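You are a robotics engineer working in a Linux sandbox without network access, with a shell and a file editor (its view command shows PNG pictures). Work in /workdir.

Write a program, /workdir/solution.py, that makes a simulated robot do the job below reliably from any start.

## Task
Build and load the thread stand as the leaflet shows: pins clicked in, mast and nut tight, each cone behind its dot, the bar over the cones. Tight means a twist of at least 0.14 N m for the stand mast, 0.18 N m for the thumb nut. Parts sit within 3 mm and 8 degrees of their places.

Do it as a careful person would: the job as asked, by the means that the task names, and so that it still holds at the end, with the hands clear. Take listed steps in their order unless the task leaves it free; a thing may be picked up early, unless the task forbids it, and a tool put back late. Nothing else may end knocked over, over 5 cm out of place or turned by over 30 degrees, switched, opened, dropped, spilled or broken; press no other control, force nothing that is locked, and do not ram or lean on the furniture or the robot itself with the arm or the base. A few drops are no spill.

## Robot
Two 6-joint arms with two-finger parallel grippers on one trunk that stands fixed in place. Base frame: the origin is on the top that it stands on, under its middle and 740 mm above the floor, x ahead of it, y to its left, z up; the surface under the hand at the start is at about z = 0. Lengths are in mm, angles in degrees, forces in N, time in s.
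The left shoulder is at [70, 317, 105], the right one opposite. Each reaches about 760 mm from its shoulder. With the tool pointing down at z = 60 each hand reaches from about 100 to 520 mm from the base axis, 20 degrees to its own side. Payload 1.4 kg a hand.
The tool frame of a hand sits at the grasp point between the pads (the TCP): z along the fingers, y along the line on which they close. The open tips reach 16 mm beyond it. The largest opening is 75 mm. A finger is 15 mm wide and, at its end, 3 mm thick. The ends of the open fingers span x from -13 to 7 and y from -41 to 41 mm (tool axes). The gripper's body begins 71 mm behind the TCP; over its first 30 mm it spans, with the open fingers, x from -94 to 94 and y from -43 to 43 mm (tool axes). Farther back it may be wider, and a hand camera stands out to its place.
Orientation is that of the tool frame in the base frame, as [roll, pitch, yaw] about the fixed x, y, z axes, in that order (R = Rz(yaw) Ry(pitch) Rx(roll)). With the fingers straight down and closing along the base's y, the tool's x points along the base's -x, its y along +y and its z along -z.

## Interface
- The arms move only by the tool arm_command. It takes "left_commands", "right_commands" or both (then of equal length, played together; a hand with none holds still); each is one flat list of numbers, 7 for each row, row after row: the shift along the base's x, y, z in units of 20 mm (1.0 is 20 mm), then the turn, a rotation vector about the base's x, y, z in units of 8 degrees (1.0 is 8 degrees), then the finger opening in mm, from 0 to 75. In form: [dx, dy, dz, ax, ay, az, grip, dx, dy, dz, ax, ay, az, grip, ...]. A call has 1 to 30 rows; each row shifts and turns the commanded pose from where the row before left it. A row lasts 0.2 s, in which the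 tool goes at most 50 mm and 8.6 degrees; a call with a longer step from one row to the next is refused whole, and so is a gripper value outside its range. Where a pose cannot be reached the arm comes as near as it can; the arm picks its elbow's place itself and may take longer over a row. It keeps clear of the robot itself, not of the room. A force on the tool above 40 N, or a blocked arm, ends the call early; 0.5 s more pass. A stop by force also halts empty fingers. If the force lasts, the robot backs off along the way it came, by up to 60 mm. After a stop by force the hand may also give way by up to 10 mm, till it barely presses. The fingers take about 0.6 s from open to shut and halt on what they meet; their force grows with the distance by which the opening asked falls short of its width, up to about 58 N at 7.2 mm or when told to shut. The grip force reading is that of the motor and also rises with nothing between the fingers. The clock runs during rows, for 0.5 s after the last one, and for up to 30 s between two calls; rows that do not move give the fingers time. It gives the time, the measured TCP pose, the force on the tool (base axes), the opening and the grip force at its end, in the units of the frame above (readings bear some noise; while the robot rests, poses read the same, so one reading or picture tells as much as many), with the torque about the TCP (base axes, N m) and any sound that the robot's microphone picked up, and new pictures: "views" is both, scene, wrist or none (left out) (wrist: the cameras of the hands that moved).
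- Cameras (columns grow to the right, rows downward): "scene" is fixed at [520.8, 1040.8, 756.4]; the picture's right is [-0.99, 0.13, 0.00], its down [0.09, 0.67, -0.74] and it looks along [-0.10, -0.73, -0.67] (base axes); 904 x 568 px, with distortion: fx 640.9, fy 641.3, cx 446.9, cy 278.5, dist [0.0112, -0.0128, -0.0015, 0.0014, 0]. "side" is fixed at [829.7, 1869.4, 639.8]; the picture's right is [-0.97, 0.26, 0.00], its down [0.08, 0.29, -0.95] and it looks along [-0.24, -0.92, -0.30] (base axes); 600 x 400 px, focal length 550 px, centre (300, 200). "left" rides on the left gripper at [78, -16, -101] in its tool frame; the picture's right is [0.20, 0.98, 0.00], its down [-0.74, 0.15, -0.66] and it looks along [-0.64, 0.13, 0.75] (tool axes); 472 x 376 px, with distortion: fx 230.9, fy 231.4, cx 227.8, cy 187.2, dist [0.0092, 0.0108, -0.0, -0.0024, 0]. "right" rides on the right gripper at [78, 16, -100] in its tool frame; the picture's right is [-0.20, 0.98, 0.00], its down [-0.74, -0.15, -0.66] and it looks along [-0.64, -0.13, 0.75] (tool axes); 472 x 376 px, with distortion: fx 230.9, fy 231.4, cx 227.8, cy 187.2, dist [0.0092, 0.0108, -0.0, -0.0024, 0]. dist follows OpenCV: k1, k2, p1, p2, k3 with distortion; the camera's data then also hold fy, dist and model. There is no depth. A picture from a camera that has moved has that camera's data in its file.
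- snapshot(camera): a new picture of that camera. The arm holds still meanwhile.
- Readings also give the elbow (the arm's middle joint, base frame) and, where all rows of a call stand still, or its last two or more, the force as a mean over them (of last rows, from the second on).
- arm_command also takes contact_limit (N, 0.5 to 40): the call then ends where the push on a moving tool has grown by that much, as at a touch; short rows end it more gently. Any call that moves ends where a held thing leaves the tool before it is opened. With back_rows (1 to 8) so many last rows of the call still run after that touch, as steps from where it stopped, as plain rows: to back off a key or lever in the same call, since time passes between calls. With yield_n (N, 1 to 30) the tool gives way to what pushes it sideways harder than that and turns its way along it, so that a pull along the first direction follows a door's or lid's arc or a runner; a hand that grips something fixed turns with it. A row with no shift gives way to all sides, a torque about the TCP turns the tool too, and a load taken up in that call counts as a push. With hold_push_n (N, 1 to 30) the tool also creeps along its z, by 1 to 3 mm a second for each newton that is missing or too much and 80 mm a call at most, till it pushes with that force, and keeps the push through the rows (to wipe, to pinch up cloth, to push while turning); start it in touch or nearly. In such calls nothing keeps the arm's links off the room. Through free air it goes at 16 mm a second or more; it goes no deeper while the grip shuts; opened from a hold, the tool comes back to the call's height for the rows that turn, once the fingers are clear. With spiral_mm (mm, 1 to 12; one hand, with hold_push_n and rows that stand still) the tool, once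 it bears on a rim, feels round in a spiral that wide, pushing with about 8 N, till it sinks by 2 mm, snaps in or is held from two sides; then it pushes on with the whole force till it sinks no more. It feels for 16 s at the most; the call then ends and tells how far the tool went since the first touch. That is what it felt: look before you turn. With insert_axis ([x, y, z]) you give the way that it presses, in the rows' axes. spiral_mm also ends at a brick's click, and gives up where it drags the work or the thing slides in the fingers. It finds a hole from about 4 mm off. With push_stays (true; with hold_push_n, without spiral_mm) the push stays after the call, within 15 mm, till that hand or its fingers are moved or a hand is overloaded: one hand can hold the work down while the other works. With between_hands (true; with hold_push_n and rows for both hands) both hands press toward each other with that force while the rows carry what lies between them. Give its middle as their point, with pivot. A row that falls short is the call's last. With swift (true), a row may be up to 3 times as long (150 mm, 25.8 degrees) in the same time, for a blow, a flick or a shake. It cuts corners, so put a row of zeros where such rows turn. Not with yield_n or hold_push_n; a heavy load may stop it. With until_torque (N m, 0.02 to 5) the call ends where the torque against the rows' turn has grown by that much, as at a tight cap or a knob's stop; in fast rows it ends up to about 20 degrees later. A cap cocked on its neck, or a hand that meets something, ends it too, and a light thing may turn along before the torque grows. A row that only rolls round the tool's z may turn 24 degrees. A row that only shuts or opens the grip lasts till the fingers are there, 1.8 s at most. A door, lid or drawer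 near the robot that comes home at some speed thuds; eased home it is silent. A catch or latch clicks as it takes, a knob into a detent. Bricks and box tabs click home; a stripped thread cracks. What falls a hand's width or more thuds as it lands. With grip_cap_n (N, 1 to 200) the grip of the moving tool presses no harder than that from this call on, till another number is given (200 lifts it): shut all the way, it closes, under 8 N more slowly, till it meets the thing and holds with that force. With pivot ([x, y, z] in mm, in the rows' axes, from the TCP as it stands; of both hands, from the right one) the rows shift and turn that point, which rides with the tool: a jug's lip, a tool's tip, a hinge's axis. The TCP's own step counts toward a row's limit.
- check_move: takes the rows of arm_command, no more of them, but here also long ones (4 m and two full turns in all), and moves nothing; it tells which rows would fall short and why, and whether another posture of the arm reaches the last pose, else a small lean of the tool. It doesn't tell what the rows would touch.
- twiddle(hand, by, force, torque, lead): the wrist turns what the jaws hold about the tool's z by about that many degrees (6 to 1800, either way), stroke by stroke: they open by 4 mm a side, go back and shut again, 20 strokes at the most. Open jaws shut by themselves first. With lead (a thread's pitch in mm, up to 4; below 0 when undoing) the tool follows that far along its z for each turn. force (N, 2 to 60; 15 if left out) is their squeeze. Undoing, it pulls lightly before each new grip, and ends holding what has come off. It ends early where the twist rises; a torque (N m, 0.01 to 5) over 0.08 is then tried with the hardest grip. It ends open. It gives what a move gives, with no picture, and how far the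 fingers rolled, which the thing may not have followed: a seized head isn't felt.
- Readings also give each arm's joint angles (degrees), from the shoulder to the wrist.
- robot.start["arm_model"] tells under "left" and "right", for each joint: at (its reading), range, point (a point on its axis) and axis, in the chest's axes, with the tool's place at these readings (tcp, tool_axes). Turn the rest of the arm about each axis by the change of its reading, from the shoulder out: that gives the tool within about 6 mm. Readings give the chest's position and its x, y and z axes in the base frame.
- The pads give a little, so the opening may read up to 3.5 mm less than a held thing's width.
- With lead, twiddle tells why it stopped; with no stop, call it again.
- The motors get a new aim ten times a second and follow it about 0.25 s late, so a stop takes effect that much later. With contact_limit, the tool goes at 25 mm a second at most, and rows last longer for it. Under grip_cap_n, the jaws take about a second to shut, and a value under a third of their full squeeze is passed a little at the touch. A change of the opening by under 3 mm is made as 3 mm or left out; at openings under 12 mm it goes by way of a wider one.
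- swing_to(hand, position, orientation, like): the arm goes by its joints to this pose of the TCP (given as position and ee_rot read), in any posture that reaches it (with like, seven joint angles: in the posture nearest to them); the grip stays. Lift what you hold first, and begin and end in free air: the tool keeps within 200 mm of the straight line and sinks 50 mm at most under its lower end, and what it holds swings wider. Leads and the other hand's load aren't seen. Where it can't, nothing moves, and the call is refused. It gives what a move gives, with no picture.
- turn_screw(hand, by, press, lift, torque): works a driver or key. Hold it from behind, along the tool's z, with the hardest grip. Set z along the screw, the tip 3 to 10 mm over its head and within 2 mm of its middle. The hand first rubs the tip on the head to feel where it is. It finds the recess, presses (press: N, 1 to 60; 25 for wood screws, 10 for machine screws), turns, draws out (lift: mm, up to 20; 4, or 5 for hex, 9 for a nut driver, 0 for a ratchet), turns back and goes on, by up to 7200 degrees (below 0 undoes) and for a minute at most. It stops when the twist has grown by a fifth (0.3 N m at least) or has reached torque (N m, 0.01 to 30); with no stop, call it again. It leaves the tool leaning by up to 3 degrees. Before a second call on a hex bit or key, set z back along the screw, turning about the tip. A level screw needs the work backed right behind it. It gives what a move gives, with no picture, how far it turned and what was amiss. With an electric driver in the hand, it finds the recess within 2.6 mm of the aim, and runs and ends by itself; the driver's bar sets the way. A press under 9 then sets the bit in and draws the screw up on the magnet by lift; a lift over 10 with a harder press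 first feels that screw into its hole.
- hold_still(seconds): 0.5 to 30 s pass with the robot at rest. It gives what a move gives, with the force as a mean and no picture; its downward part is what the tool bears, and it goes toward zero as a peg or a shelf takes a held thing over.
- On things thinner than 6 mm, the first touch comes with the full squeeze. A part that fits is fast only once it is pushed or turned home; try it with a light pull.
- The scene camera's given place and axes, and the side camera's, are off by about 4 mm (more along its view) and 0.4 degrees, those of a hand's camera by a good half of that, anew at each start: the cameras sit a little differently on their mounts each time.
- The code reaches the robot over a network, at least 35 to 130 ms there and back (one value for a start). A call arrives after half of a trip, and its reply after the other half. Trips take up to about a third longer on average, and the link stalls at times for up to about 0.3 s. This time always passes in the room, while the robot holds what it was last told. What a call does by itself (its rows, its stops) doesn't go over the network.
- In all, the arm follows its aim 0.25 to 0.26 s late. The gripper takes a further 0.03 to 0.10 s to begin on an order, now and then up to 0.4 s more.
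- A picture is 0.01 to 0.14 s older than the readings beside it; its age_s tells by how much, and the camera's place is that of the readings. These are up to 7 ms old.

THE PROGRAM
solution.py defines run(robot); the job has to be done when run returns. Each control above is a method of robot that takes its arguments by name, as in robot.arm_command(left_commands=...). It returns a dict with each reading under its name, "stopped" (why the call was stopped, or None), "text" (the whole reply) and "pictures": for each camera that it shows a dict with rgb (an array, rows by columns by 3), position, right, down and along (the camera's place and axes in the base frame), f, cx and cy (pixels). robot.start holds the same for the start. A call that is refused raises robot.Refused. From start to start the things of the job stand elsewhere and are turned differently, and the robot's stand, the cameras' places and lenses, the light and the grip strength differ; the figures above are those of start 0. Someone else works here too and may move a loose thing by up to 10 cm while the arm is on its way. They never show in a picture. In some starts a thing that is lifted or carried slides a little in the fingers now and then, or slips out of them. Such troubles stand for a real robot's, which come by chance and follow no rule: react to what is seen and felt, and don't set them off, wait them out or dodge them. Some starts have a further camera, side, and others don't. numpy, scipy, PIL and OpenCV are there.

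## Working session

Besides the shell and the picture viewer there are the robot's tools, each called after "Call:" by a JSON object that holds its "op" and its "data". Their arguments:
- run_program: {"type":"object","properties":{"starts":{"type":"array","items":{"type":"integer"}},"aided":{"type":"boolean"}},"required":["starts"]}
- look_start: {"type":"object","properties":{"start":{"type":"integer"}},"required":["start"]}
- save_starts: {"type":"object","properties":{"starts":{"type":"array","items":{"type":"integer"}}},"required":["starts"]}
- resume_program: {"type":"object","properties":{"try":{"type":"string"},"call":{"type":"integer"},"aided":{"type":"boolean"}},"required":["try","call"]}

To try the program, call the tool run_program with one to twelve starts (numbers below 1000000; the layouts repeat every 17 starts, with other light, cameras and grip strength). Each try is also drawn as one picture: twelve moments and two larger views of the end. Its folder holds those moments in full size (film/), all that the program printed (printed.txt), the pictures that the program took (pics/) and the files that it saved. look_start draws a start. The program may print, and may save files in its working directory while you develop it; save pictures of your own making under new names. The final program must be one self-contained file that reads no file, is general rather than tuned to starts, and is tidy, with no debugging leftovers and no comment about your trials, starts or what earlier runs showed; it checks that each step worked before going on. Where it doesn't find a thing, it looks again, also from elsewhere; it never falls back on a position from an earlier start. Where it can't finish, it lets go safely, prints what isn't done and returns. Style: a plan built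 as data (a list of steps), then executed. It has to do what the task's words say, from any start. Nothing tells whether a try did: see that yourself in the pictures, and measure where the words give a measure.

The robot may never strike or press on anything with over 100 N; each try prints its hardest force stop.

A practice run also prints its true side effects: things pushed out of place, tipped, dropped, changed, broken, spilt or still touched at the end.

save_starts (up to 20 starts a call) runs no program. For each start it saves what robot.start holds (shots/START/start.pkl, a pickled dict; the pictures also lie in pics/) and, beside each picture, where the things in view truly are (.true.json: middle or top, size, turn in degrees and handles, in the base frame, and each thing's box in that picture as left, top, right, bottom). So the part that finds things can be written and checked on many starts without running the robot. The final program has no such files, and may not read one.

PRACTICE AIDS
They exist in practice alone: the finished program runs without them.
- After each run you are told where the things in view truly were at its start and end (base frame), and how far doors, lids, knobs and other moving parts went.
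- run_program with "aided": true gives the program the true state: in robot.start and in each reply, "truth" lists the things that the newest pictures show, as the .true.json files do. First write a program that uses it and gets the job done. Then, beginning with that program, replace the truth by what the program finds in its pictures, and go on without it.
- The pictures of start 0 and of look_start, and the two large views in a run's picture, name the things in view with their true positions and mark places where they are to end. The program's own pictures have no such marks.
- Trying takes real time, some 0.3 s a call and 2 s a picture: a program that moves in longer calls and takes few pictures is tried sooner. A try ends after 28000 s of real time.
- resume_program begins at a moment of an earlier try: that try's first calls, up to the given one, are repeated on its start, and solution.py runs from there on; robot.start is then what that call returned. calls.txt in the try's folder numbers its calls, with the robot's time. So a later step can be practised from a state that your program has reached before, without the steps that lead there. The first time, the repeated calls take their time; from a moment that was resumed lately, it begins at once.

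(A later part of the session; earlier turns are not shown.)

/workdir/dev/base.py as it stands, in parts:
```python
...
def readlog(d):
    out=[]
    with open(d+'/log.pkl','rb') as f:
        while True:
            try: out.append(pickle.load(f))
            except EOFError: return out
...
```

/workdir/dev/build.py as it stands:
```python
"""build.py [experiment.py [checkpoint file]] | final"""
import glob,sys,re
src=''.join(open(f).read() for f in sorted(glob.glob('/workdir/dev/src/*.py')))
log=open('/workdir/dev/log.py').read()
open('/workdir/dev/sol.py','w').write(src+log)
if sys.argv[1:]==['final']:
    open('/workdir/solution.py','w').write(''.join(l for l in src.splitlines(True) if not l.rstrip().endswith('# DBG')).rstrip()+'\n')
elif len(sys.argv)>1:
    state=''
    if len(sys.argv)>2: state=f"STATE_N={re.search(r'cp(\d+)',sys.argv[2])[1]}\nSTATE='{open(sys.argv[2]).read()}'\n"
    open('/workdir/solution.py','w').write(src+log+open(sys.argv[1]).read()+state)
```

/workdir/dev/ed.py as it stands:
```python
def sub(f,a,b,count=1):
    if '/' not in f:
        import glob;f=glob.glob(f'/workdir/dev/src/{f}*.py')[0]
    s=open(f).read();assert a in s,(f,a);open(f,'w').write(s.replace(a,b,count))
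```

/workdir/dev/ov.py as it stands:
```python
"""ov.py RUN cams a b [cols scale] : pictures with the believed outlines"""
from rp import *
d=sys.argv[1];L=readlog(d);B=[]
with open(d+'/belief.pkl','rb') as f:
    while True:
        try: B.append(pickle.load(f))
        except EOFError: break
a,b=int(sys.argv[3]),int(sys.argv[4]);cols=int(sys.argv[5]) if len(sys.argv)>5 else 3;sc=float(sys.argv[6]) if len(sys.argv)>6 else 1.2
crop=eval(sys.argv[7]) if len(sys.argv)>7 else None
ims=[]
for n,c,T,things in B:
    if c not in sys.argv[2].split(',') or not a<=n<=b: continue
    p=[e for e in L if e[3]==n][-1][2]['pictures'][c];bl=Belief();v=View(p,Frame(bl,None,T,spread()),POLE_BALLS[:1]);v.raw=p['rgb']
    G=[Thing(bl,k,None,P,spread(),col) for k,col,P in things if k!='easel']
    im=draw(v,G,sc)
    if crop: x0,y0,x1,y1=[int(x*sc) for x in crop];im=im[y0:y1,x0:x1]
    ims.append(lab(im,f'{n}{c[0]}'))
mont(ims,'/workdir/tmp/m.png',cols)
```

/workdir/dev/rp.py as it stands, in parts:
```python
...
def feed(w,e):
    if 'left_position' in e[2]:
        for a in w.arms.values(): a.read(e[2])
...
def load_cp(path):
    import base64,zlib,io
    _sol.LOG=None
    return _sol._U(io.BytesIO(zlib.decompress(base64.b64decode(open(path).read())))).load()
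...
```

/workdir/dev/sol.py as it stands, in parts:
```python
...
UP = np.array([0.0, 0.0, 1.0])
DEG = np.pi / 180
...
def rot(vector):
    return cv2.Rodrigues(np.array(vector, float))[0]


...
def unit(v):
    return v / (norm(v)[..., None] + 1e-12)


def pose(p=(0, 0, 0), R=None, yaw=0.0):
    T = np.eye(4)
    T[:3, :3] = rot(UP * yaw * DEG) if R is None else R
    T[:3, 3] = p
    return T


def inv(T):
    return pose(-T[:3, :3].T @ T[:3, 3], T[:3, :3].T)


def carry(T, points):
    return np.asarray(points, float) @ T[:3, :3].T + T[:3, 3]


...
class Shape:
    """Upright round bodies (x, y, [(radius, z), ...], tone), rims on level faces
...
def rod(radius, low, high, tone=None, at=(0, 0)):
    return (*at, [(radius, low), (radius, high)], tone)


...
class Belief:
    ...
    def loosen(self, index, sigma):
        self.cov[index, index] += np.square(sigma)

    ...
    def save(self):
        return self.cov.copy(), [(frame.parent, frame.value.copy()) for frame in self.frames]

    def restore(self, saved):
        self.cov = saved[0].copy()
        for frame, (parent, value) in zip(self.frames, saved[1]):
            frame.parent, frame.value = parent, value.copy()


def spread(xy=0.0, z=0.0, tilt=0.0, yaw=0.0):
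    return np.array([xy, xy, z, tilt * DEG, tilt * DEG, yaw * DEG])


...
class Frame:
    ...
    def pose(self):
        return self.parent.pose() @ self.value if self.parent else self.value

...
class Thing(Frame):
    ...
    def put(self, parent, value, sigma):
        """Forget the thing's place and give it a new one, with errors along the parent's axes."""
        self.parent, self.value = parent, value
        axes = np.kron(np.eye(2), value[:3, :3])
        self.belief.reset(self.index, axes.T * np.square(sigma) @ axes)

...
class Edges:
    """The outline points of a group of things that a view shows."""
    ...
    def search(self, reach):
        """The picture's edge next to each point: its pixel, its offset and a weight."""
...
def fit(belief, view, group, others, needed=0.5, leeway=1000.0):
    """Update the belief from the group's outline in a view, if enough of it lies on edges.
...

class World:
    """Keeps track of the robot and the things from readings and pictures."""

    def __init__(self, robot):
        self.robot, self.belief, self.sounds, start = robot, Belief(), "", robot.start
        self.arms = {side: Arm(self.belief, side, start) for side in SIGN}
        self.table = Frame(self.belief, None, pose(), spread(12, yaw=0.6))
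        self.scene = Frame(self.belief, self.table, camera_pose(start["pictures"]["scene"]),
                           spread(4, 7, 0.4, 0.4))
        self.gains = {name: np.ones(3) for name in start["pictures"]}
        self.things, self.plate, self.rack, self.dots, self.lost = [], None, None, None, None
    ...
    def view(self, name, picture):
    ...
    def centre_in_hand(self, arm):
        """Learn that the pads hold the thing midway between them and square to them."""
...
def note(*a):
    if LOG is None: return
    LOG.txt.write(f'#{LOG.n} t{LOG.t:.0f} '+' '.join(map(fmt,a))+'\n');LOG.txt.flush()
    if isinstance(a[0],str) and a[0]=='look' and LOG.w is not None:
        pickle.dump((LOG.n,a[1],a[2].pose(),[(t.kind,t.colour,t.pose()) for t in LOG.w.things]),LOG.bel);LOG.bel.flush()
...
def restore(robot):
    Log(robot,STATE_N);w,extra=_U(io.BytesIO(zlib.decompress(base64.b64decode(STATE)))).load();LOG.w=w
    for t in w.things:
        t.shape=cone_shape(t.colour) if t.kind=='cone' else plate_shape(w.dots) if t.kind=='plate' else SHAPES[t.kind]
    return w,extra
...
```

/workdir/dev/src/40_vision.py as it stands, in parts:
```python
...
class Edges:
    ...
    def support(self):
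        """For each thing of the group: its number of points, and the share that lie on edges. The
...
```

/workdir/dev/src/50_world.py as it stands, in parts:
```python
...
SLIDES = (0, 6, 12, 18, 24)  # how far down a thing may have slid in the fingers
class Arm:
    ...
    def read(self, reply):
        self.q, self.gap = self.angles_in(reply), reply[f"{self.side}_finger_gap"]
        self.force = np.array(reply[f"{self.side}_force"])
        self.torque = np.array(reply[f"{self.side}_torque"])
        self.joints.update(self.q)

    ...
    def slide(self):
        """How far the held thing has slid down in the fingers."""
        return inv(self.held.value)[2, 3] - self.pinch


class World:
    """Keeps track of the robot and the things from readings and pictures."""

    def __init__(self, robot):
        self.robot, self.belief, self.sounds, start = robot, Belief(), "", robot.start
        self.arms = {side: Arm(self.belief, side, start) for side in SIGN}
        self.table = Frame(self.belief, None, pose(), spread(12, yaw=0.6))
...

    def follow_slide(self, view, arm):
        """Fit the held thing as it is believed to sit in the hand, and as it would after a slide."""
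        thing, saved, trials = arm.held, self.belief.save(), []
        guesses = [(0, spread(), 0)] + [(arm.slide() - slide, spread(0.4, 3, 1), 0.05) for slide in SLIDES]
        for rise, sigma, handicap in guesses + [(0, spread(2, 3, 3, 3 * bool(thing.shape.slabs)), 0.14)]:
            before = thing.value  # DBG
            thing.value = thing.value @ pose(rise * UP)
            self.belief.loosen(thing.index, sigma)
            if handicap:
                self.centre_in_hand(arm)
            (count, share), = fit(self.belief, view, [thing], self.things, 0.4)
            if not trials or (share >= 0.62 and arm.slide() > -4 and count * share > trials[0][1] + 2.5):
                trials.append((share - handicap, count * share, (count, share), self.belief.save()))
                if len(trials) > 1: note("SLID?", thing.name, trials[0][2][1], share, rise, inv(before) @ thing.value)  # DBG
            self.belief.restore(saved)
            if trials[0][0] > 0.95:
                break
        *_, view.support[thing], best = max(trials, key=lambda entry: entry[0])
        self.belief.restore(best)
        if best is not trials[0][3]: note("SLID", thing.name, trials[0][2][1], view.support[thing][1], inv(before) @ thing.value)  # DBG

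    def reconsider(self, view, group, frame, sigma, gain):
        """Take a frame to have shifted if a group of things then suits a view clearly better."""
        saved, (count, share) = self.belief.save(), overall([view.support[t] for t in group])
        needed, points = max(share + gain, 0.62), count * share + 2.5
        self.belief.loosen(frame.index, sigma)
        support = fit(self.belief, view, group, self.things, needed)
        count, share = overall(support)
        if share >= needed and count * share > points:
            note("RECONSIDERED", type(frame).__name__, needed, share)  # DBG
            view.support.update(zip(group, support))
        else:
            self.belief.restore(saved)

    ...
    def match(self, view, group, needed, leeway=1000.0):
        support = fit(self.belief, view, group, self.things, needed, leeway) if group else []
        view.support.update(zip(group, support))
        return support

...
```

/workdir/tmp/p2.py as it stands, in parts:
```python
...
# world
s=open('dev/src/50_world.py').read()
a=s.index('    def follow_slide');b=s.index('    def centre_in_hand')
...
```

View /workdir/tmp/m.png

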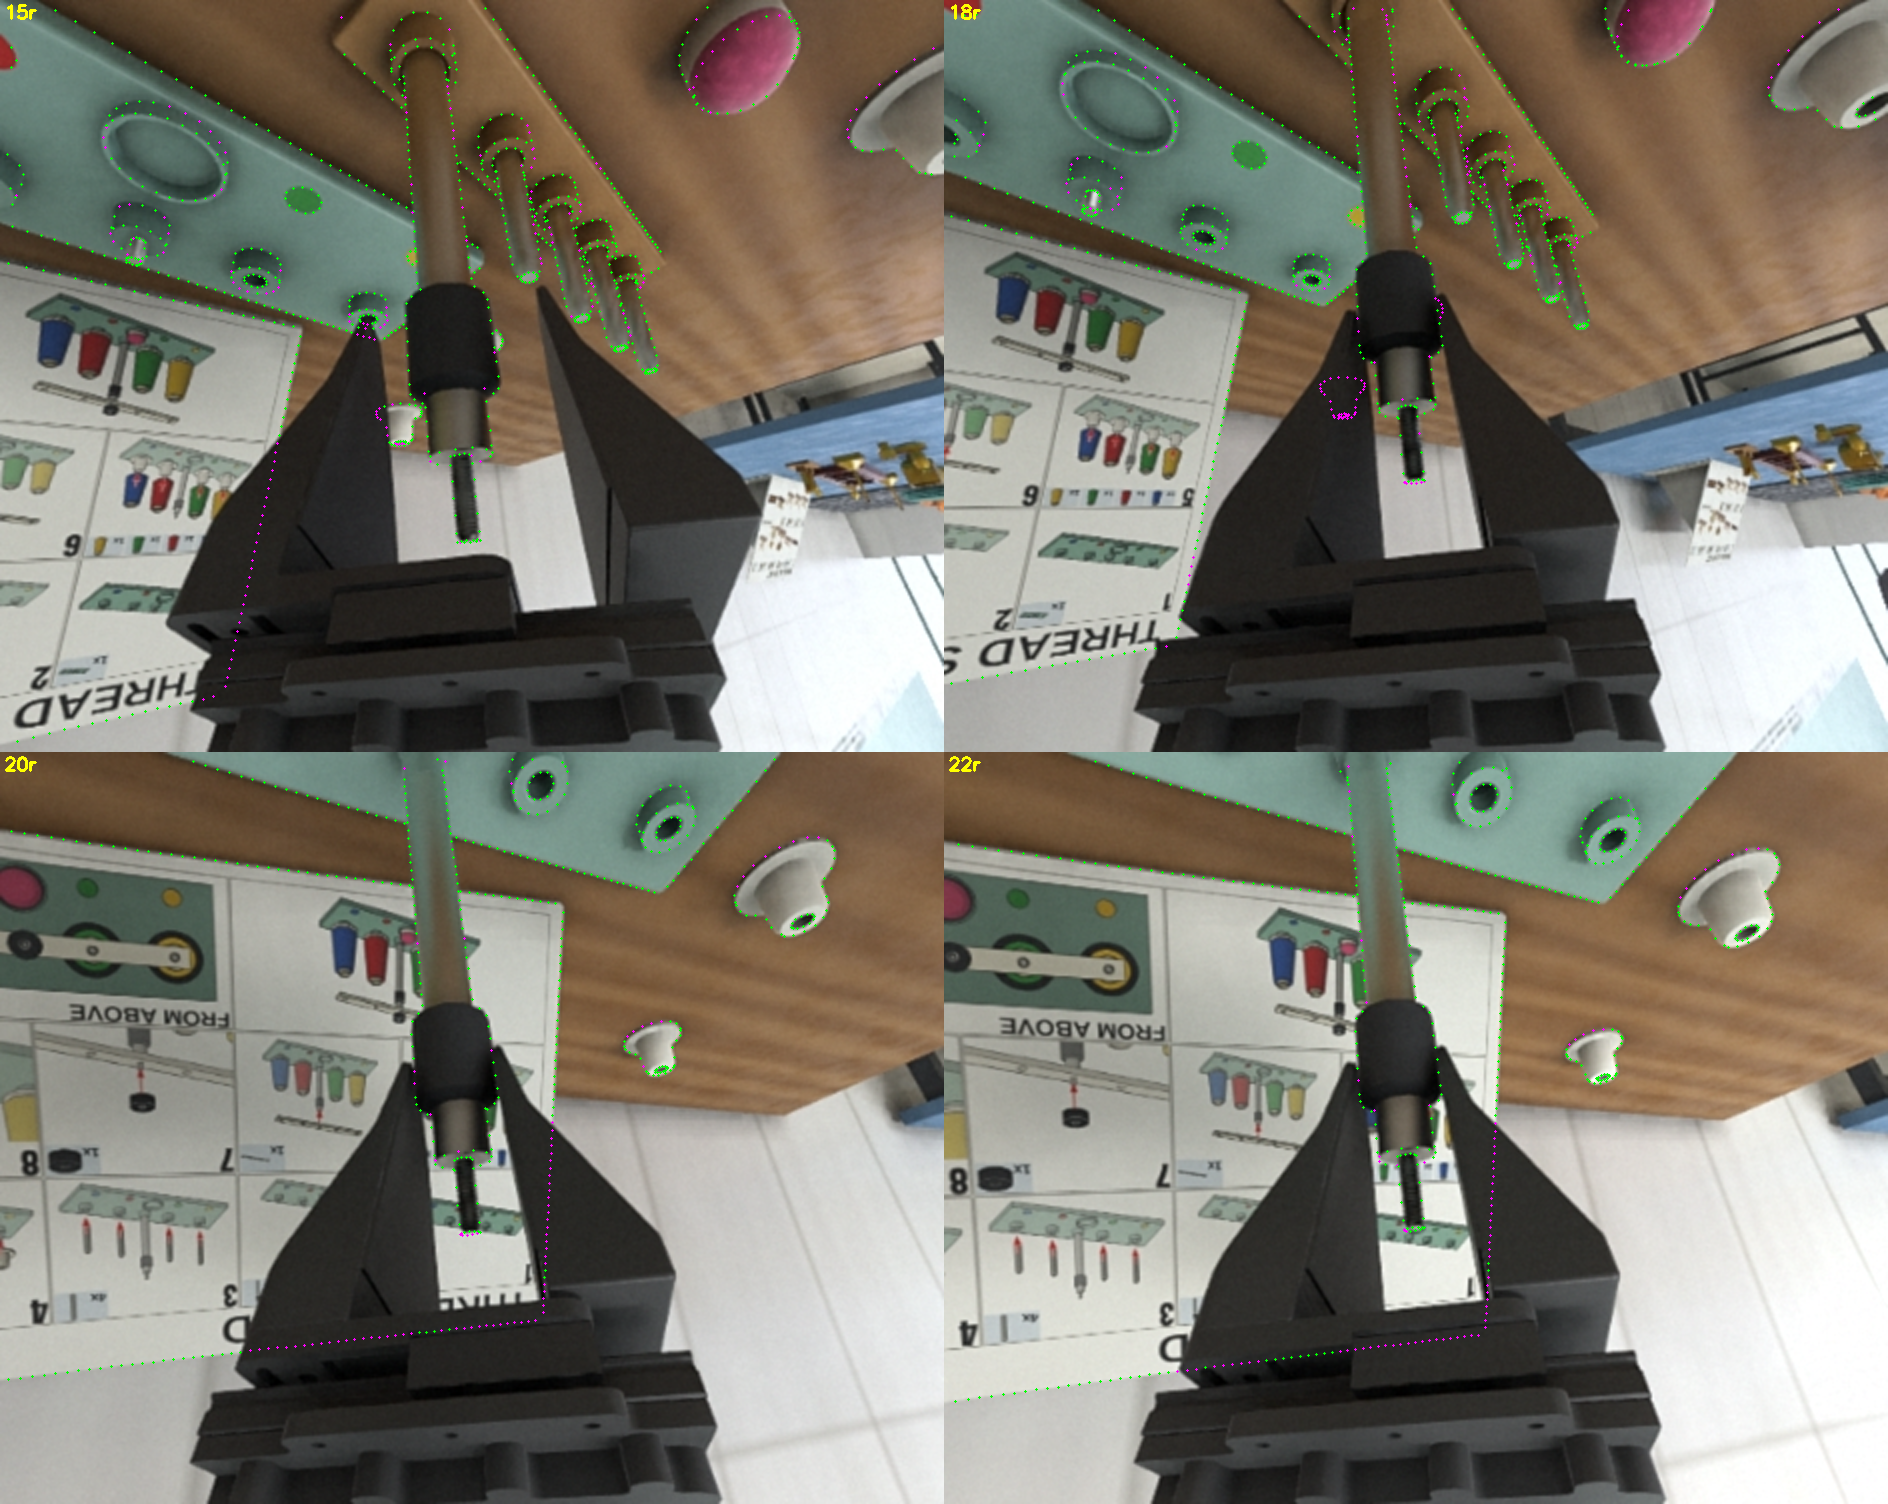

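```bash
cd /workdir && cat > tmp/t54.py <<'E'
import sys;sys.path.insert(0,'/workdir/dev')
from rp import *
import sol
for f,st,ns in (('35_16_mast',35,(18,20)),('48_16_mast',48,(18,20))):
  L=readlog(f'runs/025_start{st}')
  for n in ns:
    w,_=load_cp(f'tmp/held/{f}.txt');arm=w.carry.put.arm;t=arm.held;g=inv(t.value)[:3,3]
    print('sd',np.sqrt(np.diag(w.belief.cov)[t.index])*[1,1,1,57,57,57])
    feed(w,L[n-1]);v=w.view(arm.side,L[n][2]['pictures'][arm.side]);saved=w.belief.save();V0=t.value
    for slide in (9,12,15,18,21,24):
      for sg in (spread(0,1.5,0),):
        t.value=t.value@pose(-slide*UP);w.belief.loosen(t.index,sg)
        (c,s),=fit(w.belief,v,[t],w.things,.4)
        e=Edges(v,[t],w.things);_,off,wt=e.search(3)
        R=rot(-UP*arm.spin*DEG)
        print(st,n,slide,c,'%.2f'%s,'tcp',R@(inv(t.value)[:3,3]-g),'foot',R@(inv(V0)@t.value)[:3,3],'rms %.2f'%np.sqrt((np.minimum(off**2,2.25)*(wt>.3)+2.25*(wt<=.3)).mean()))
        w.belief.restore(saved)
E
OMP_NUM_THREADS=1 python3 tmp/t54.py
```

```text
sd [1.19 1.71 1.13 0.92 0.59 0.27]
35 18 9 111 0.82 tcp [-5.47 -0.19 14.51] foot [ -0.05   0.62 -14.63] rms 0.73
35 18 12 110 0.82 tcp [-5.84 -0.16 14.67] foot [  0.58   0.6  -14.81] rms 0.74
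35 18 15 111 0.81 tcp [-6.21 -0.11 14.82] foot [  1.08   0.57 -14.96] rms 0.75
35 18 18 111 0.79 tcp [-6.59 -0.08 14.97] foot [  1.52   0.5  -15.13] rms 0.73
35 18 21 108 0.77 tcp [-6.89 -0.06 16.8 ] foot [  2.98   0.4  -16.94] rms 0.80
35 18 24 106 0.66 tcp [-4.89 -0.14 24.02] foot [  1.45   0.49 -24.1 ] rms 0.94
sd [1.19 1.71 1.13 0.92 0.59 0.27]
35 20 9 111 0.89 tcp [-5.05 -0.15 14.36] foot [  0.07   0.78 -14.47] rms 0.59
35 20 12 109 0.87 tcp [-5.37 -0.11 14.55] foot [  0.53   0.74 -14.66] rms 0.60
35 20 15 110 0.86 tcp [-5.82 -0.07 14.73] foot [  0.93   0.7  -14.86] rms 0.63
35 20 18 111 0.86 tcp [-6.07 -0.07 14.85] foot [  1.4    0.64 -14.99] rms 0.65
35 20 21 111 0.80 tcp [-5.49 -0.09 17.65] foot [  1.54   0.64 -17.75] rms 0.76
35 20 24 110 0.72 tcp [-4.44 -0.19 24.44] foot [  0.9    0.61 -24.51] rms 0.85
sd [1.29 1.17 0.9  0.71 0.82 0.26]
48 18 9 106 0.68 tcp [ 0.27 -0.14 10.67] foot [ -0.13   0.31 -10.67] rms 0.97
48 18 12 103 0.63 tcp [ 0.99 -0.16 13.19] foot [  0.12   0.3  -13.18] rms 0.95
48 18 15 104 0.67 tcp [ 0.6  -0.11 14.99] foot [  0.09   0.34 -14.99] rms 0.92
48 18 18 103 0.84 tcp [ 1.72 -0.22 21.61] foot [ -0.21   0.28 -21.61] rms 0.67
48 18 21 103 0.84 tcp [ 1.22 -0.18 21.88] foot [ -0.02   0.29 -21.88] rms 0.67
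48 18 24 103 0.85 tcp [ 0.33 -0.1  22.42] foot [  0.21   0.31 -22.42] rms 0.68
sd [1.29 1.17 0.9  0.71 0.82 0.26]
48 20 9 107 0.70 tcp [ 1.14 -0.02  9.54] foot [-0.02  1.35 -9.53] rms 0.91
48 20 12 106 0.77 tcp [ 2.25 -0.1  15.3 ] foot [ -0.42   1.35 -15.3 ] rms 0.80
48 20 15 104 0.86 tcp [ 2.15 -0.11 16.07] foot [ -0.17   1.36 -16.07] rms 0.71
48 20 18 104 0.93 tcp [ 1.68 -0.07 21.89] foot [  0.     1.32 -21.88] rms 0.51
48 20 21 104 0.94 tcp [ 1.16 -0.01 22.12] foot [  0.22   1.33 -22.11] rms 0.50
48 20 24 104 0.93 tcp [ 0.67  0.03 22.34] foot [  0.5    1.33 -22.33] rms 0.52
```

```bash
cd /workdir && python3 - <<'E'
import sys;sys.path.insert(0,'dev')
from ed import sub
s=open('dev/src/50_world.py').read()
a=s.index('    def follow_slide');b=s.index('    def reconsider')
new='''    def follow_slide(self, view, arm):
        """Fit the held thing as it is believed to sit in the hand, and as it would after a slide."""
        thing, saved = arm.held, self.belief.save()
        before = thing.value  # DBG
        (count, share), = self.match(view, [thing], 0.4)
        first = share  # DBG
        best, merit, points = self.belief.save(), max(share + 0.06, 0.62), count * share + 2.5
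        for slide in SLIDES if merit < 1 else ():
            self.belief.restore(saved)
            thing.value = thing.value @ pose((arm.slide() - slide) * UP)
            arm.loosen_hold(3, 1 + 0.15 * slide, 2.5)
            (count, share), = fit(self.belief, view, [thing], self.things)
            if share > merit and count * share > points and arm.slide() > -4:
                best, merit, view.support[thing] = self.belief.save(), share, (count, share)
        self.belief.restore(best)
        if view.support[thing][1] != first: note("SLID", thing.name, first, merit, arm.slide(), inv(before) @ thing.value)  # DBG

'''
open('dev/src/50_world.py','w').write(s[:a]+new+s[b:])
sub('50','''        return inv(self.held.value)[2, 3] - self.pinch
''','''        return inv(self.held.value)[2, 3] - self.pinch

    def loosen_hold(self, along, across, turn):
        """The held thing may have moved between the pads: along its axis, across it and round."""
        thing, closing = self.held, self.held.value[1, :3]
        moves = np.array([np.r_[UP, 0, 0, 0] * along, np.r_[np.cross(closing, UP), 0, 0, 0] * across,
                          np.r_[np.cross(inv(thing.value)[:3, 3], closing), closing] * turn * DEG])
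        thing.belief.cov[np.ix_(thing.index, thing.index)] += moves.T @ moves
''')
E
python3 dev/build.py; OMP_NUM_THREADS=1 python3 tmp/t53.py v '35_*' '48_*mast' '46_10*' '45_35*' '51_54*'; pgrep -f t51 | wc -l
```

```text
35_16_mast.txt ['SLID mast 0.65 0.79 P[0.11 -0.07 -14.17][-1.07 0.63 -0.02]'] ['SLID mast 0.59 0.87 15.26 P[-0.20 0.95 -15.48][-2.18 1.55 0.04]', 'SLID mast 0.88 0.94 16.52 P[-1.38 -2.38 -0.17][-1.03 0.60 -0.01]']
   18 old [-2.6 -4.7 14.6] [-104.3  134.1   -3.2] 0.79 | new [-3.9 -6.6 15.3] [-104.1  134.    -4.1] 0.87
   20 old [-2.8 -5.1 14.7] [-3.8 -0.4 25.4] 0.88 | new [-3.9 -6.7 15.2] [-4.8 -0.2 24.4] 0.96
   22 old [-2.9 -5.2 15.8] [-2.2  1.1 14.2] 0.87 | new [-3.9 -6.6 16.3] [-3.5  1.3 13.3] 0.92
   25 old [-3.  -5.3 16. ] [ 0.5 -0.2 13.2] 0.89 | new [-4.  -6.7 16.5] [-1.3 -0.  12.7] 0.88
   31 old [-3.1 -5.5 16.1] [-2.1 -0.2 13.3] 0.87 | new [-4.2 -7.1 16.5] [-6.4  0.1 12.6] 0.94
   35 old [-3.1 -5.5 16.1] [ 2.6  0.5 13.2] 0.84 | new [-4.2 -7.1 16.4] [-2.3  0.7 12.6] 0.88
48_16_mast.txt ['SLID mast 0.54 0.85 P[0.14 0.04 -20.73][0.02 -0.04 0.02]', 'SLID mast 0.80 0.94 P[0.03 1.19 0.05][0.47 -0.01 -0.00]'] ['SLID mast 0.54 0.87 21.90 P[0.41 0.65 -21.89][0.47 -0.53 0.06]', 'SLID mast 0.81 0.92 21.81 P[2.32 2.50 0.11][1.02 -0.93 -0.01]']
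   18 old [ 1.1  0.7 21.9] [-113.2  124.4  -13. ] 0.85 | new [ 1.   0.6 21.9] [-111.9  124.8  -13. ] 0.87
   20 old [ 1.2  0.9 21.9] [-1.9  1.9 25.3] 0.94 | new [ 1.3  0.9 21.7] [ 2.   1.  25.5] 0.92
   22 old [ 1.3  1.  21.7] [-2.   0.9 16.2] 0.92 | new [ 1.3  0.9 21.7] [ 0.6  0.4 16.5] 0.90
   25 old [ 1.4  1.1 21.7] [-0.2  0.   5.1] 0.88 | new [ 1.3  1.  21.7] [ 2.1 -0.4  5.2] 0.87
46_106_pin.txt ['SLID pin 0.85 0.94 P[0.05 0.01 13.52][0.02 -0.03 -0.01]'] []
   108 old [-0.4  0.1 -0.1] [-175.4   16.9   25.5] 0.90 | new [-0.4  0.1 -0.1] [-175.4   17.    25.5] 0.88
   110 old [-0.4  0.1 -0.2] [-1.6  3.4 29.1] 1.00 | new [-0.4  0.2 -0.2] [-1.7  3.6 29. ] 1.00
   112 old [-0.4  0.1 -0.2] [ 1.3  2.  20.7] 0.90 | new [-0.4  0.2 -0.2] [ 1.1  2.2 20.7] 0.90
   118 old [ -0.4   0.2 -13.6] [ 0.5 -0.6 15. ] 0.94 | new [-0.4  0.2 -0. ] [ 0.4 -0.5  1.4] 0.85
   125 old [ -0.5   0.2 -13. ] [-0.3 -0.6 13.9] 0.76 | new [-0.5  0.2  0.2] [-0.2 -0.5  0.6] 0.81
   132 old [ -0.5   0.2 -13.1] [ 0.1 -0.4 13.8] 0.74 | new [-0.6  0.2  0.3] [ 0.3 -0.2  0.3] 0.85
45_359_cone.txt ['SLID red cone 0.36 0.90 P[0.94 0.90 -5.32][0.05 -3.63 0.05]'] []
   361 old [-0.2 -0.2 -0.9] [-163.6 -250.9   -5.8] 0.94 | new [-0.2 -0.2 -0.9] [-164.4 -252.6   -4.8] 0.94
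   363 old [ 4.4 -1.   3.9] [-2.6 -0.6 74.8] 0.90 | new [-0.2 -0.2 -0.9] [-3.1 -1.9 79.5] 0.34
   365 old [ 4.5 -1.   3.8] [ 0.1  0.5 70.2] 0.91 | new [-0.2 -0.2 -0.9] [ 0.3 -0.8 74.7] 0.25
   368 old [ 4.5 -1.   3.8] [-0.7  1.4 55. ] 0.91 | new [-0.2 -0.2 -0.9] [-0.6  0.1 59.5] 0.35
   374 old [ 4.5 -1.   3.9] [ 3.6  0.3 10.6] 0.93 | new [-0.2 -0.2 -0.9] [ 3.1 -1.  15.6] 0.38
   378 old [ 4.5 -1.   3.9] [ 3.8 -0.2 10.4] 0.83 | new [-0.2 -0.2 -2.5] [ 3.5 -1.3 16.9] 0.43
51_546_nut.txt ['SLID nut 0.09 0.76 P[0.40 -0.04 -3.57][-0.02 0.38 -0.00]', 'SLID nut 0.76 0.95 P[0.91 0.01 -0.30][0.04 1.52 0.00]'] ['SLID nut 0.81 0.94 0.33 P[2.60 -0.00 -0.35][0.01 0.15 -0.00]', 'SLID nut 0.11 0.92 4.04 P[-0.06 0.03 -4.11][-0.01 2.25 -0.00]']
   548 old [-0.8  0.  -0.3] [-116.3  120.4 -173.3] 0.84 | new [-2.6  0.   0.3] [-114.4  120.6 -173.9] 0.94
   550 old [-1.3  0.   3.7] [-0.1  2.4 21.2] 0.76 | new [-3.5 -0.   4. ] [ 1.8  2.4 20.2] 0.92
   552 old [-1.6  0.   3.8] [ 0.7  0.2 16.4] 0.79 | new [-3.2 -0.1  4. ] [ 2.   0.3 15.7] 0.89
   555 old [-3.4  0.   3.8] [2.2 0.3 5.6] 0.95 | new [-3.6 -0.1  4. ] [2.7 0.5 5.3] 0.95
1
```

```bash
cd /workdir && python3 - <<'E'
import sys;sys.path.insert(0,'dev')
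from ed import sub
sub('50','''            thing.value = thing.value @ pose((arm.slide() - slide) * UP)
            arm.loosen_hold(3, 1 + 0.15 * slide, 2.5)
''','''            way = unit(thing.value[2, :3] - UP)
            thing.value = thing.value @ pose((slide - arm.slide()) * way)
            arm.loosen_hold(3, 2 + 0.3 * slide, 3)
''')
E
python3 dev/build.py; grep -h "CARRY mast" runs/025_start48/notes.txt | cut -c1-60; OMP_NUM_THREADS=1 python3 tmp/t53.py v '35_*' '45_35*' '*nut' | cut -c1-250; grep -H "probe nut" runs/025_start*/notes.txt | sed -e 's/runs.025_start//' -e 's/.notes.txt//' | cut -c1-120
```

```text
#8 t19 CARRY mast 4.20 right 25 40 10 P[439.35 -196.26 29.64
35_16_mast.txt ['SLID mast 0.65 0.79 P[0.11 -0.07 -14.17][-1.07 0.63 -0.02]'] ['SLID mast 0.59 0.87 15.29 P[-0.85 0.04 -15.53][-2.57 1.84 0.04]']
   18 old [-2.6 -4.7 14.6] [-104.3  134.1   -3.2] 0.79 | new [-4.  -6.8 15.3] [-105.2  133.6   -4.1] 0.87
   20 old [-2.8 -5.1 14.7] [-3.8 -0.4 25.4] 0.88 | new [-4.  -6.8 15.2] [-5.3 -0.1 24.3] 0.97
   22 old [-2.9 -5.2 15.8] [-2.2  1.1 14.2] 0.87 | new [-4.  -6.8 16.4] [-4.   1.3 13.2] 0.89
   25 old [-3.  -5.3 16. ] [ 0.5 -0.2 13.2] 0.89 | new [-4.  -6.8 16.5] [-1.6 -0.  12.7] 0.89
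   31 old [-3.1 -5.5 16.1] [-2.1 -0.2 13.3] 0.87 | new [-4.  -6.8 16.5] [-4.2  0.1 12.7] 0.89
   35 old [-3.1 -5.5 16.1] [ 2.6  0.5 13.2] 0.84 | new [-4.1 -6.9 16.5] [ 0.4  0.7 12.7] 0.88
45_359_cone.txt ['SLID red cone 0.36 0.90 P[0.94 0.90 -5.32][0.05 -3.63 0.05]'] ['SLID red cone 0.38 0.63 4.33 P[0.16 0.08 -5.37][-0.35 -2.24 0.02]']
   361 old [-0.2 -0.2 -0.9] [-163.6 -250.9   -5.8] 0.94 | new [-0.2 -0.2 -0.9] [-164.4 -252.6   -4.8] 0.94
   363 old [ 4.4 -1.   3.9] [-2.6 -0.6 74.8] 0.90 | new [-0.2 -0.2 -0.9] [-3.1 -1.9 79.5] 0.34
   365 old [ 4.5 -1.   3.8] [ 0.1  0.5 70.2] 0.91 | new [-0.2 -0.2 -0.9] [ 0.3 -0.8 74.7] 0.25
   368 old [ 4.5 -1.   3.8] [-0.7  1.4 55. ] 0.91 | new [-0.2 -0.2 -0.9] [-0.6  0.1 59.5] 0.35
   374 old [ 4.5 -1.   3.9] [ 3.6  0.3 10.6] 0.93 | new [ 3.  -0.8  4.3] [ 3.1 -1.  10.3] 0.63
   378 old [ 4.5 -1.   3.9] [ 3.8 -0.2 10.4] 0.83 | new [ 3.3 -0.8  4.3] [ 3.3 -1.3 10. ] 0.66
0_535_nut.txt [] ['SLID nut 0.84 0.97 1.52 P[3.98 0.06 -1.39][0.01 -0.74 0.00]']
   537 old [-0.2  0.   0.2] [-114.5  122.7 -171.7] 0.88 | new [-3.7 -0.1  1.5] [-110.7  123.1 -172.9] 0.97
   539 old [-0.5  0.   0.3] [ 1.3  0.  27.2] 0.88 | new [-3.8 -0.1  1.5] [ 5.2  0.1 25.9] 0.97
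   541 old [-0.6  0.   0.3] [-0.6 -0.2 15.2] 0.91 | new [-3.7 -0.1  1.5] [ 3.1 -0.  13.9] 1.00
   544 old [-0.6  0.   0.4] [0.2 0.6 6.2] 0.84 | new [-3.6 -0.1  1.5] [3.7 0.7 5.2] 0.91
36_541_nut.txt [] ['SLID nut 0.64 0.76 3.19 P[7.53 4.23 -2.49][1.28 -2.28 -0.00]']
   543 old [-0.6 -0.3 -0.1] [-100.9   69.2 -172.2] 0.64 | new [-6.7 -3.8  3.2] [ -92.8   69.1 -174.7] 0.76
   545 old [-0.9 -0.5 -0. ] [ 1.9  1.6 24.9] 0.82 | new [-6.4 -3.6  2.7] [ 9.3  1.5 22.6] 1.00
   547 old [-1.2 -0.7  0.1] [ 1.2 -0.1 16.5] 0.82 | new [-6.2 -3.4  2.5] [ 7.7 -0.2 14.6] 1.00
   550 old [-1.3 -0.7  0.3] [0.7 0.3 5.5] 0.79 | new [-6.2 -3.4  2.3] [7.  0.1 3.9] 0.88
37_541_nut.txt ['SLID nut 0.76 0.94 P[1.33 1.00 -0.41][-0.65 0.73 -0.00]'] ['SLID nut 0.91 1.00 2.92 P[5.82 4.76 -2.50][1.17 -1.40 -0.01]']
   543 old [-0.7 -0.7  0. ] [-132.    48.  -172.2] 0.91 | new [-5.2 -4.3  2.9] [-125.3   47.7 -174.6] 1.00
   545 old [-1.1 -1.   0.2] [ 0.4 -3.4 25.8] 0.82 | new [-5.2 -4.2  2.7] [ 6.3 -3.6 24. ] 0.91
   547 old [-2.9 -2.4  0.7] [ 2.3  0.7 13.8] 0.94 | new [-5.3 -4.2  2.7] [ 6.3  0.5 12.4] 0.97
   552 old [-3.2 -2.7  1. ] [2.5 0.2 5.4] 0.88 | new [-5.3 -4.2  2.6] [6.2 0.  4.6] 0.91
40_650_nut.txt [] []
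   652 old [-0.1 -0.1  0. ] [-152.6   30.3 -173.1] 0.82 | new [-0.  -0.1  0. ] [-152.7   30.4 -173.1] 0.82
   654 old [-0.1 -0.2  0.1] [-0.8 -4.2 23.5] 0.82 | new [-0.  -0.1  0.1] [-0.9 -4.1 23.6] 0.82
   656 old [-0.1 -0.2  0.1] [ 2.4  0.4 14.2] 0.85 | new [-0.  -0.1  0.1] [ 2.3  0.5 14.3] 0.85
   661 old [-0.1 -0.2  0.1] [ 0.4 -0.2  8.5] 0.82 | new [-0.1 -0.2  0.1] [ 0.2 -0.1  8.5] 0.82
   665 old [-0.1 -0.3  0.1] [-0.5 -0.9  8.4] 0.82 | new [-0.1 -0.2  0.1] [-0.7 -0.8  8.4] 0.85
   671 old [-0.1 -0.3  0.1] [1.1 0.5 9.3] 0.88 | new [-0.1 -0.2  0.1] [1.  0.6 9.3] 0.85
45_529_nut.txt ['SLID nut 0.79 0.97 P[0.92 0.48 -0.25][-0.57 0.94 -0.00]'] ['SLID nut 0.91 1.00 0.37 P[0.84 0.49 -0.31][-0.29 0.49 0.00]']
   531 old [-0.1 -0.1  0.1] [ -98.8   82.2 -172.9] 0.83 | new [-0.  -0.1  0.1] [ -98.8   82.2 -172.9] 0.80
   533 old [-0.4 -0.3  0.1] [ 0.3 -0.1 26.1] 0.91 | new [-0.4 -0.3  0.1] [ 0.6 -0.3 25.9] 0.91
   535 old [-0.6 -0.4  0.2] [ 0.6  0.3 16.1] 0.91 | new [-1.4 -0.9  0.4] [ 1.5  0.1 15.6] 1.00
   539 old [-1.9 -1.1  0.5] [1.1 0.3 6. ] 0.97 | new [-1.6 -1.   0.6] [1.3 0.1 5.8] 0.91
46_759_nut.txt [] ['SLID nut 0.88 1.00 1.48 P[3.15 2.53 -1.32][0.48 -0.60 0.00]']
   761 old [-0.2 -0.2  0.2] [-168.5   47.7 -171.3] 0.88 | new [-3.  -2.4  1.5] [-164.6   47.6 -172.5] 1.00
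   763 old [-0.3 -0.3  0.3] [ 2.2  0.8 28.9] 0.88 | new [-2.8 -2.2  1.4] [ 5.7  0.6 27.8] 0.97
   765 old [-0.5 -0.4  0.3] [ 0.4 -1.2 11.1] 0.85 | new [-2.7 -2.1  1.3] [ 3.7 -1.5 10. ] 0.94
   768 old [-0.5 -0.4  0.3] [ 0.6 -0.7  8.4] 0.85 | new [-2.7 -2.   1.3] [ 3.6 -0.9  7.6] 0.91
   773 old [-0.6 -0.4  0.4] [ 0.1 -1.1  8.9] 0.88 | new [-2.6 -2.   1.2] [ 2.9 -1.3  8.1] 0.91
   777 old [-0.6 -0.4  0.4] [ 1.6 -1.   8.7] 0.82 | new [-2.6 -1.9  1.2] [ 4.4 -1.2  8. ] 0.97
48_512_nut.txt [] ['SLID nut 0.79 1.00 1.26 P[4.21 0.67 -1.35][0.06 -0.44 -0.00]']
   514 old [-0.3 -0.  -0.2] [-142.8   24.3 -171.2] 0.74 | new [-0.3 -0.  -0.2] [-142.8   24.3 -171.2] 0.74
   516 old [-0.7 -0.1 -0.2] [-0.9 -2.7 25. ] 0.82 | new [-4.4 -0.7  1.3] [ 3.1 -2.9 23.6] 1.00
   518 old [-0.9 -0.2 -0.1] [ 0.7  0.7 16.6] 0.82 | new [-4.5 -0.7  1.3] [ 4.8  0.5 15.2] 1.00
   522 old [-1.1 -0.2 -0.1] [0.9 0.3 8.7] 0.88 | new [-4.7 -0.7  1.3] [5.  0.1 7.5] 0.97
   526 old [-1.2 -0.2 -0. ] [0.1 0.2 6.2] 0.85 | new [-4.7 -0.6  1.3] [ 4.  -0.   4.9] 1.00
49_578_nut.txt [] ['SLID nut 0.88 1.00 2.42 P[4.79 5.62 -2.13][0.90 -0.76 0.01]']
   580 old [-0.7 -0.9 -0.2] [-205.1  -14.6 -171.7] 0.91 | new [-4.5 -5.3  2.4] [-198.9  -12.5 -173.9] 1.00
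   582 old [-1.  -1.2 -0.2] [ 2.2 -0.5 25.8] 0.97 | new [-4.2 -4.9  2. ] [ 7.7 -0.6 24. ] 1.00
   584 old [-1.1 -1.4 -0.1] [-0.   1.7 17.6] 0.97 | new [-4.1 -4.7  1.9] [ 5.1  1.6 15.9] 1.00
   587 old [-1.3 -1.5 -0.1] [ 0.9 -0.8  7.9] 0.88 | new [-4.1 -4.7  1.8] [ 5.7 -1.   6.5] 0.97
   591 old [-1.4 -1.6  0. ] [ 0.1 -0.5  8.1] 0.91 | new [-4.1 -4.6  1.8] [ 4.8 -0.7  6.8] 0.97
   595 old [-1.4 -1.6  0.1] [ 1.5 -0.1  5.5] 0.79 | new [-4.  -4.5  1.7] [ 6.2 -0.4  4.2] 0.94
50_537_nut.txt ['SLID nut 0.74 0.91 P[1.01 0.61 -0.36][-0.03 0.10 -0.00]'] ['SLID nut 0.74 0.94 1.60 P[4.05 2.31 -1.48][0.32 -0.58 -0.01]']
   539 old [-1.5 -0.9  0.5] [ -51.7  117.6 -172.2] 0.91 | new [-3.8 -2.2  1.6] [ -48.7  116.9 -173.1] 0.94
   541 old [-1.9 -1.2  0.7] [ 2.1  1.1 26.8] 0.97 | new [-3.9 -2.2  1.6] [ 4.6  1.  26.1] 0.94
   543 old [-2.1 -1.3  0.8] [ 1.4 -0.1 15.9] 0.94 | new [-3.8 -2.1  1.5] [ 3.4 -0.1 15.3] 1.00
   546 old [-2.4 -1.4  0.9] [ 0.4 -0.8  8.9] 1.00 | new [-3.9 -2.2  1.6] [ 2.2 -0.8  8.5] 1.00
   550 old [-2.5 -1.5  0.9] [-0.9 -0.8  8.9] 1.00 | new [-3.9 -2.2  1.5] [ 0.7 -0.8  8.5] 0.97
   554 old [-2.6 -1.5  1. ] [ 3.2 -0.1  4.9] 0.91 | new [-3.9 -2.2  1.6] [ 4.8 -0.1  4.5] 0.97
51_546_nut.txt ['SLID nut 0.09 0.76 P[0.40 -0.04 -3.57][-0.02 0.38 -0.00]', 'SLID nut 0.76 0.95 P[0.91 0.01 -0.30][0.04 1.52 0.00]'] ['SLID nut 0.81 0.97 2.65 P[8.58 0.09 -2.21][0.03 -1.61 0.00]', 'SLID nut 0.12 1.00 4.88 P[-3.69 0.04 -2.95][-0.00 3.
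   548 old [-0.8  0.  -0.3] [-116.3  120.4 -173.3] 0.84 | new [-8.  -0.1  2.6] [-108.4  121.2 -175.8] 0.97
   550 old [-1.3  0.   3.7] [-0.1  2.4 21.2] 0.76 | new [-5.8 -0.1  4.9] [ 4.3  2.5 19.4] 1.00
   552 old [-1.6  0.   3.8] [ 0.7  0.2 16.4] 0.79 | new [-5.1 -0.2  4.6] [ 4.1  0.5 15. ] 0.92
   555 old [-3.4  0.   3.8] [2.2 0.3 5.6] 0.95 | new [-5.3 -0.2  4.6] [4.5 0.6 4.8] 0.97
0:#544 t770 probe nut (0, 0) [0.21 0.02 4.81] [0.82 0.83 -3.97] [0.18 0.57 -3.81] 4.00
36:#550 t760 probe nut (0, 0) [0.21 0.48 3.69] [0.59 1.07 -4.32] [0.73 0.25 -4.53] 2.90
37:#552 t761 probe nut (0, 0) [-0.33 0.51 2.89] [2.09 0.23 -3.85] [2.47 0.23 -4.58] 3.50
40:#661 t888 probe nut (0, 0) [-0.55 -0.29 1.63] [0.30 0.12 -1.40] [0.39 -0.21 -1.53] 3.80
40:#665 t893 probe nut (-1.5, 0) [-1.30 -1.05 4.79] [-0.64 -0.09 -1.20] [-0.52 -0.86 -1.61] 2.60
40:#671 t900 probe nut (1.5, 0) [1.30 0.51 2.81] [1.41 1.45 -0.47] [1.12 0.52 -0.74] 4.70
40:#675 t905 probe nut (0, 0) [0.78 0.22 3.46] [0.61 0.66 -1.23] [0.52 0.19 -1.43] 3.70
40:#679 t909 probe nut (-3, 0) [-2.46 0.57 3.61] [-0.47 0.50 -3.48] [-0.38 -0.05 -3.81] 3.80
45:#539 t736 probe nut (0, 0) [0.55 0.22 5.06] [0.12 0.07 -3.52] [1.12 0.27 -4.00] 4.00
46:#768 t1004 probe nut (0, 0) [-0.25 0.18 5.50] [0.43 0.83 -1.72] [0.63 -0.72 -1.61] 3.10
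46:#773 t1010 probe nut (-1.5, 0) [-2.11 -0.43 7.91] [-0.05 -0.42 -1.38] [0.06 -1.14 -1.14] 3.50
46:#777 t1014 probe nut (1.5, 0) [1.72 -0.09 6.51] [1.64 0.05 -1.44] [1.58 -1.02 -1.28] 5.20
46:#781 t1018 probe nut (0, 0) [-0.03 -0.02 7.67] [1.15 0.90 -4.43] [1.05 0.31 -4.34] 4.80
48:#522 t743 probe nut (0, 0) [-0.05 0.86 5.96] [0.65 0.78 -1.91] [0.94 0.30 -1.31] 3.80
48:#526 t747 probe nut (-1.5, 0) [-1.12 0.85 3.76] [-0.17 0.64 -4.02] [0.12 0.22 -3.78] 3.10
49:#587 t823 probe nut (0, 0) [-0.01 0.05 2.76] [0.96 0.78 -1.94] [0.92 -0.80 -2.08] 2.90
49:#591 t827 probe nut (-1.5, 0) [-1.90 -0.22 3.48] [0.24 0.23 -1.78] [0.08 -0.49 -1.90] 2.00
49:#595 t832 probe nut (1.5, 0) [2.42 0.55 8.50] [1.61 0.24 -3.97] [1.53 -0.07 -4.52] 4.20
50:#546 t751 probe nut (0, 0) [-0.14 0.87 3.92] [0.38 0.80 -0.84] [0.43 -0.75 -1.06] 3.60
50:#550 t756 probe nut (-1.5, 0) [-1.33 -0.04 2.29] [-0.93 0.16 -0.89] [-0.88 -0.79 -1.09] 3.40
50:#554 t760 probe nut (1.5, 0) [1.68 -0.43 7.28] [3.21 0.40 -4.80] [3.20 -0.07 -5.11] 4.10
51:#555 t773 probe nut (0, 0) [0.40 -0.14 5.50] [1.53 0.12 -4.52] [2.19 0.31 -4.45] 3.90
```

```bash
cd /workdir && python3 - <<'E'
import sys;sys.path.insert(0,'dev')
from ed import sub
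s=open('dev/src/50_world.py').read()
a=s.index('    def follow_slide');b=s.index('    def reconsider')
new='''    def follow_slide(self, view, arm):
        """Fit the held thing as it is believed to sit in the hand, and as it would after a slide."""
        thing, saved = arm.held, self.belief.save()
        before = thing.value  # DBG
        (count, share), = self.match(view, [thing], 0.4)
        first = share  # DBG
        best, merit, points = self.belief.save(), max(share, 0.5), count * share + 2.5
        ways = (spread(z=3), 0.06), (spread(2, 3, 3, 3 * bool(thing.shape.slabs)), 0.14)
        for (sigma, handicap), slide in itertools.product(ways, SLIDES):
            if merit + handicap < 1:
                self.belief.restore(saved)
                thing.value = thing.value @ pose((arm.slide() - slide) * UP)
                self.belief.loosen(thing.index, sigma)
                self.centre_in_hand(arm)
                (count, share), = fit(self.belief, view, [thing], self.things)
                if share - handicap > merit and count * share > points and arm.slide() > -4:
                    best, merit, view.support[thing] = self.belief.save(), share - handicap, (count, share)
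        self.belief.restore(best)
        if view.support[thing][1] != first: note("SLID", thing.name, first, view.support[thing][1], arm.slide(), inv(before) @ thing.value)  # DBG

'''
s=s[:a]+new+s[b:]
a=s.index('\n    def loosen_hold');b=s.index('\n\nclass World')
open('dev/src/50_world.py','w').write(s[:a]+s[b:])
E
python3 dev/build.py; sed -n 55,80p dev/src/50_world.py; cat > tmp/t55.py <<'E'
"""bias of a wide fit of the held thing, by model size"""
import sys;sys.path.insert(0,'/workdir/dev')
from rp import *
import sol,re,os
kind=sys.argv[1];D=[]
for f in sorted(glob.glob(f'tmp/held/*_{kind}.txt')):
    st,n=map(int,os.path.basename(f).split('_')[:2])
    if st==51: continue
    L=readlog(f'runs/025_start{st}');w,_=load_cp(f);arm=w.carry.put.arm;k=0
    for e in L[n+1:]:
        if e[0]=='snapshot':
            D.append((st,f,last,e));k+=1
            if k==3: break
        else: last=e
for shape in eval(sys.argv[2]):
    out={}
    for st,f,last,e in D:
        w,_=load_cp(f);arm=w.carry.put.arm;t=arm.held;feed(w,last);V0=t.value
        t.shape=Shape([rod(shape[0],shape[1],shape[2],'dark')],[(0,0,18,3.5,'dark')])
        v=w.view(arm.side,e[2]['pictures'][arm.side]);w.belief.loosen(t.index,spread(3,3,0));w.centre_in_hand(arm)
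        (c,s),=fit(w.belief,v,[t],[t],.4)
        out.setdefault(st,[]).append([*(rot(-UP*arm.spin*DEG)@(inv(V0)@t.value)[:3,3]),s])
    M=np.array([np.mean(v,0) for v in out.values()]);print(shape,'mean',M.mean(0),'sd',M.std(0),'ahead',M[:,0].round(1))
print(list(out))
E
OMP_NUM_THREADS=1 python3 tmp/t55.py nut '[(14.5,3,18),(14.2,3,18),(14,3,18),(14,3.5,18),(14,2.5,18),(13.8,3,18)]'
```

```text
        """Adapt to the sag and friction that made the joints miss their goal; the more so, the
        farther they have moved."""
        self.doubt += 0.06 + min(moved / 25, 1)
        self.doubt /= self.doubt + 1
        self.aim = self.aim - self.doubt * miss * np.abs(way)
        self.lag = np.clip(self.lag + 0.07 * miss * way, 0.6 * FRICTION_LAG, 1.8 * FRICTION_LAG)

    def balls_at(self, q, hand):
        """The given balls of the hand followed by those of the links, for rows of readings."""
        T, points, axes = forward(self.side, q + self.joints.error())
        T = self.joints.base.value @ T @ self.tool.value
        points += (carry(self.joints.base.value, points) - points) * np.c_[[0, 0, 0.5, 1, 1, 1]]
        centres = hand[:, :3] @ T[:, :3, :3].transpose(0, 2, 1) + T[:, None, :3, 3]
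        radii = np.broadcast_to(hand[:, 3:], (len(T), len(hand), 1))
        return np.concatenate([np.dstack([centres, radii]), link_balls(points, axes, self.side)], 1)

    def balls(self):
        return np.vstack([self.balls_at(self.q, hand_balls(self.side, self.gap))[0],
                          foot_balls(self.side)])

    def distance(self, q, other):
        """How near to the other arm this one is in a posture."""
        mine, theirs = self.balls_at(q, hand_balls(self.side, OPEN))[0], other.balls()
        return (cdist(mine[:, :3], theirs[:, :3]) - mine[:, 3:] - theirs[:, 3]).min()

    def slide(self):
(14.5, 3, 18) mean [ 2.16  0.01 -0.65  0.91] sd [0.97 0.05 0.32 0.07] ahead [1.6 3.  3.9 0.4 1.9 1.5 1.7 3.1 2.3]
(14.2, 3, 18) mean [ 1.82  0.01 -0.5   0.94] sd [0.81 0.05 0.27 0.05] ahead [1.3 2.4 3.3 0.4 1.5 1.3 1.6 2.5 2.1]
(14, 3, 18) mean [ 1.56  0.02 -0.4   0.95] sd [0.64 0.04 0.22 0.04] ahead [1.1 2.3 2.7 0.8 1.1 0.9 1.3 2.2 1.7]
(14, 3.5, 18) mean [ 0.47  0.03 -0.12  0.94] sd [0.62 0.04 0.22 0.04] ahead [-0.4  1.3  1.5  0.3 -0.  -0.   0.   0.9  0.6]
(14, 2.5, 18) mean [ 2.56  0.01 -0.64  0.91] sd [0.89 0.05 0.26 0.05] ahead [2.1 3.7 3.6 0.9 2.1 1.9 2.3 3.6 2.9]
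(13.8, 3, 18) mean [ 1.21  0.02 -0.27  0.95] sd [0.61 0.04 0.2  0.03] ahead [0.7 2.2 2.1 0.7 0.7 0.6 0.9 1.8 1.1]
[0, 36, 37, 40, 45, 46, 48, 49, 50]
```

```bash
cd /workdir && python3 dev/ov.py runs/025_start49 right 576 595 3 4 '(160,60,310,230)' | tail -1
```

```text
(no output)
```

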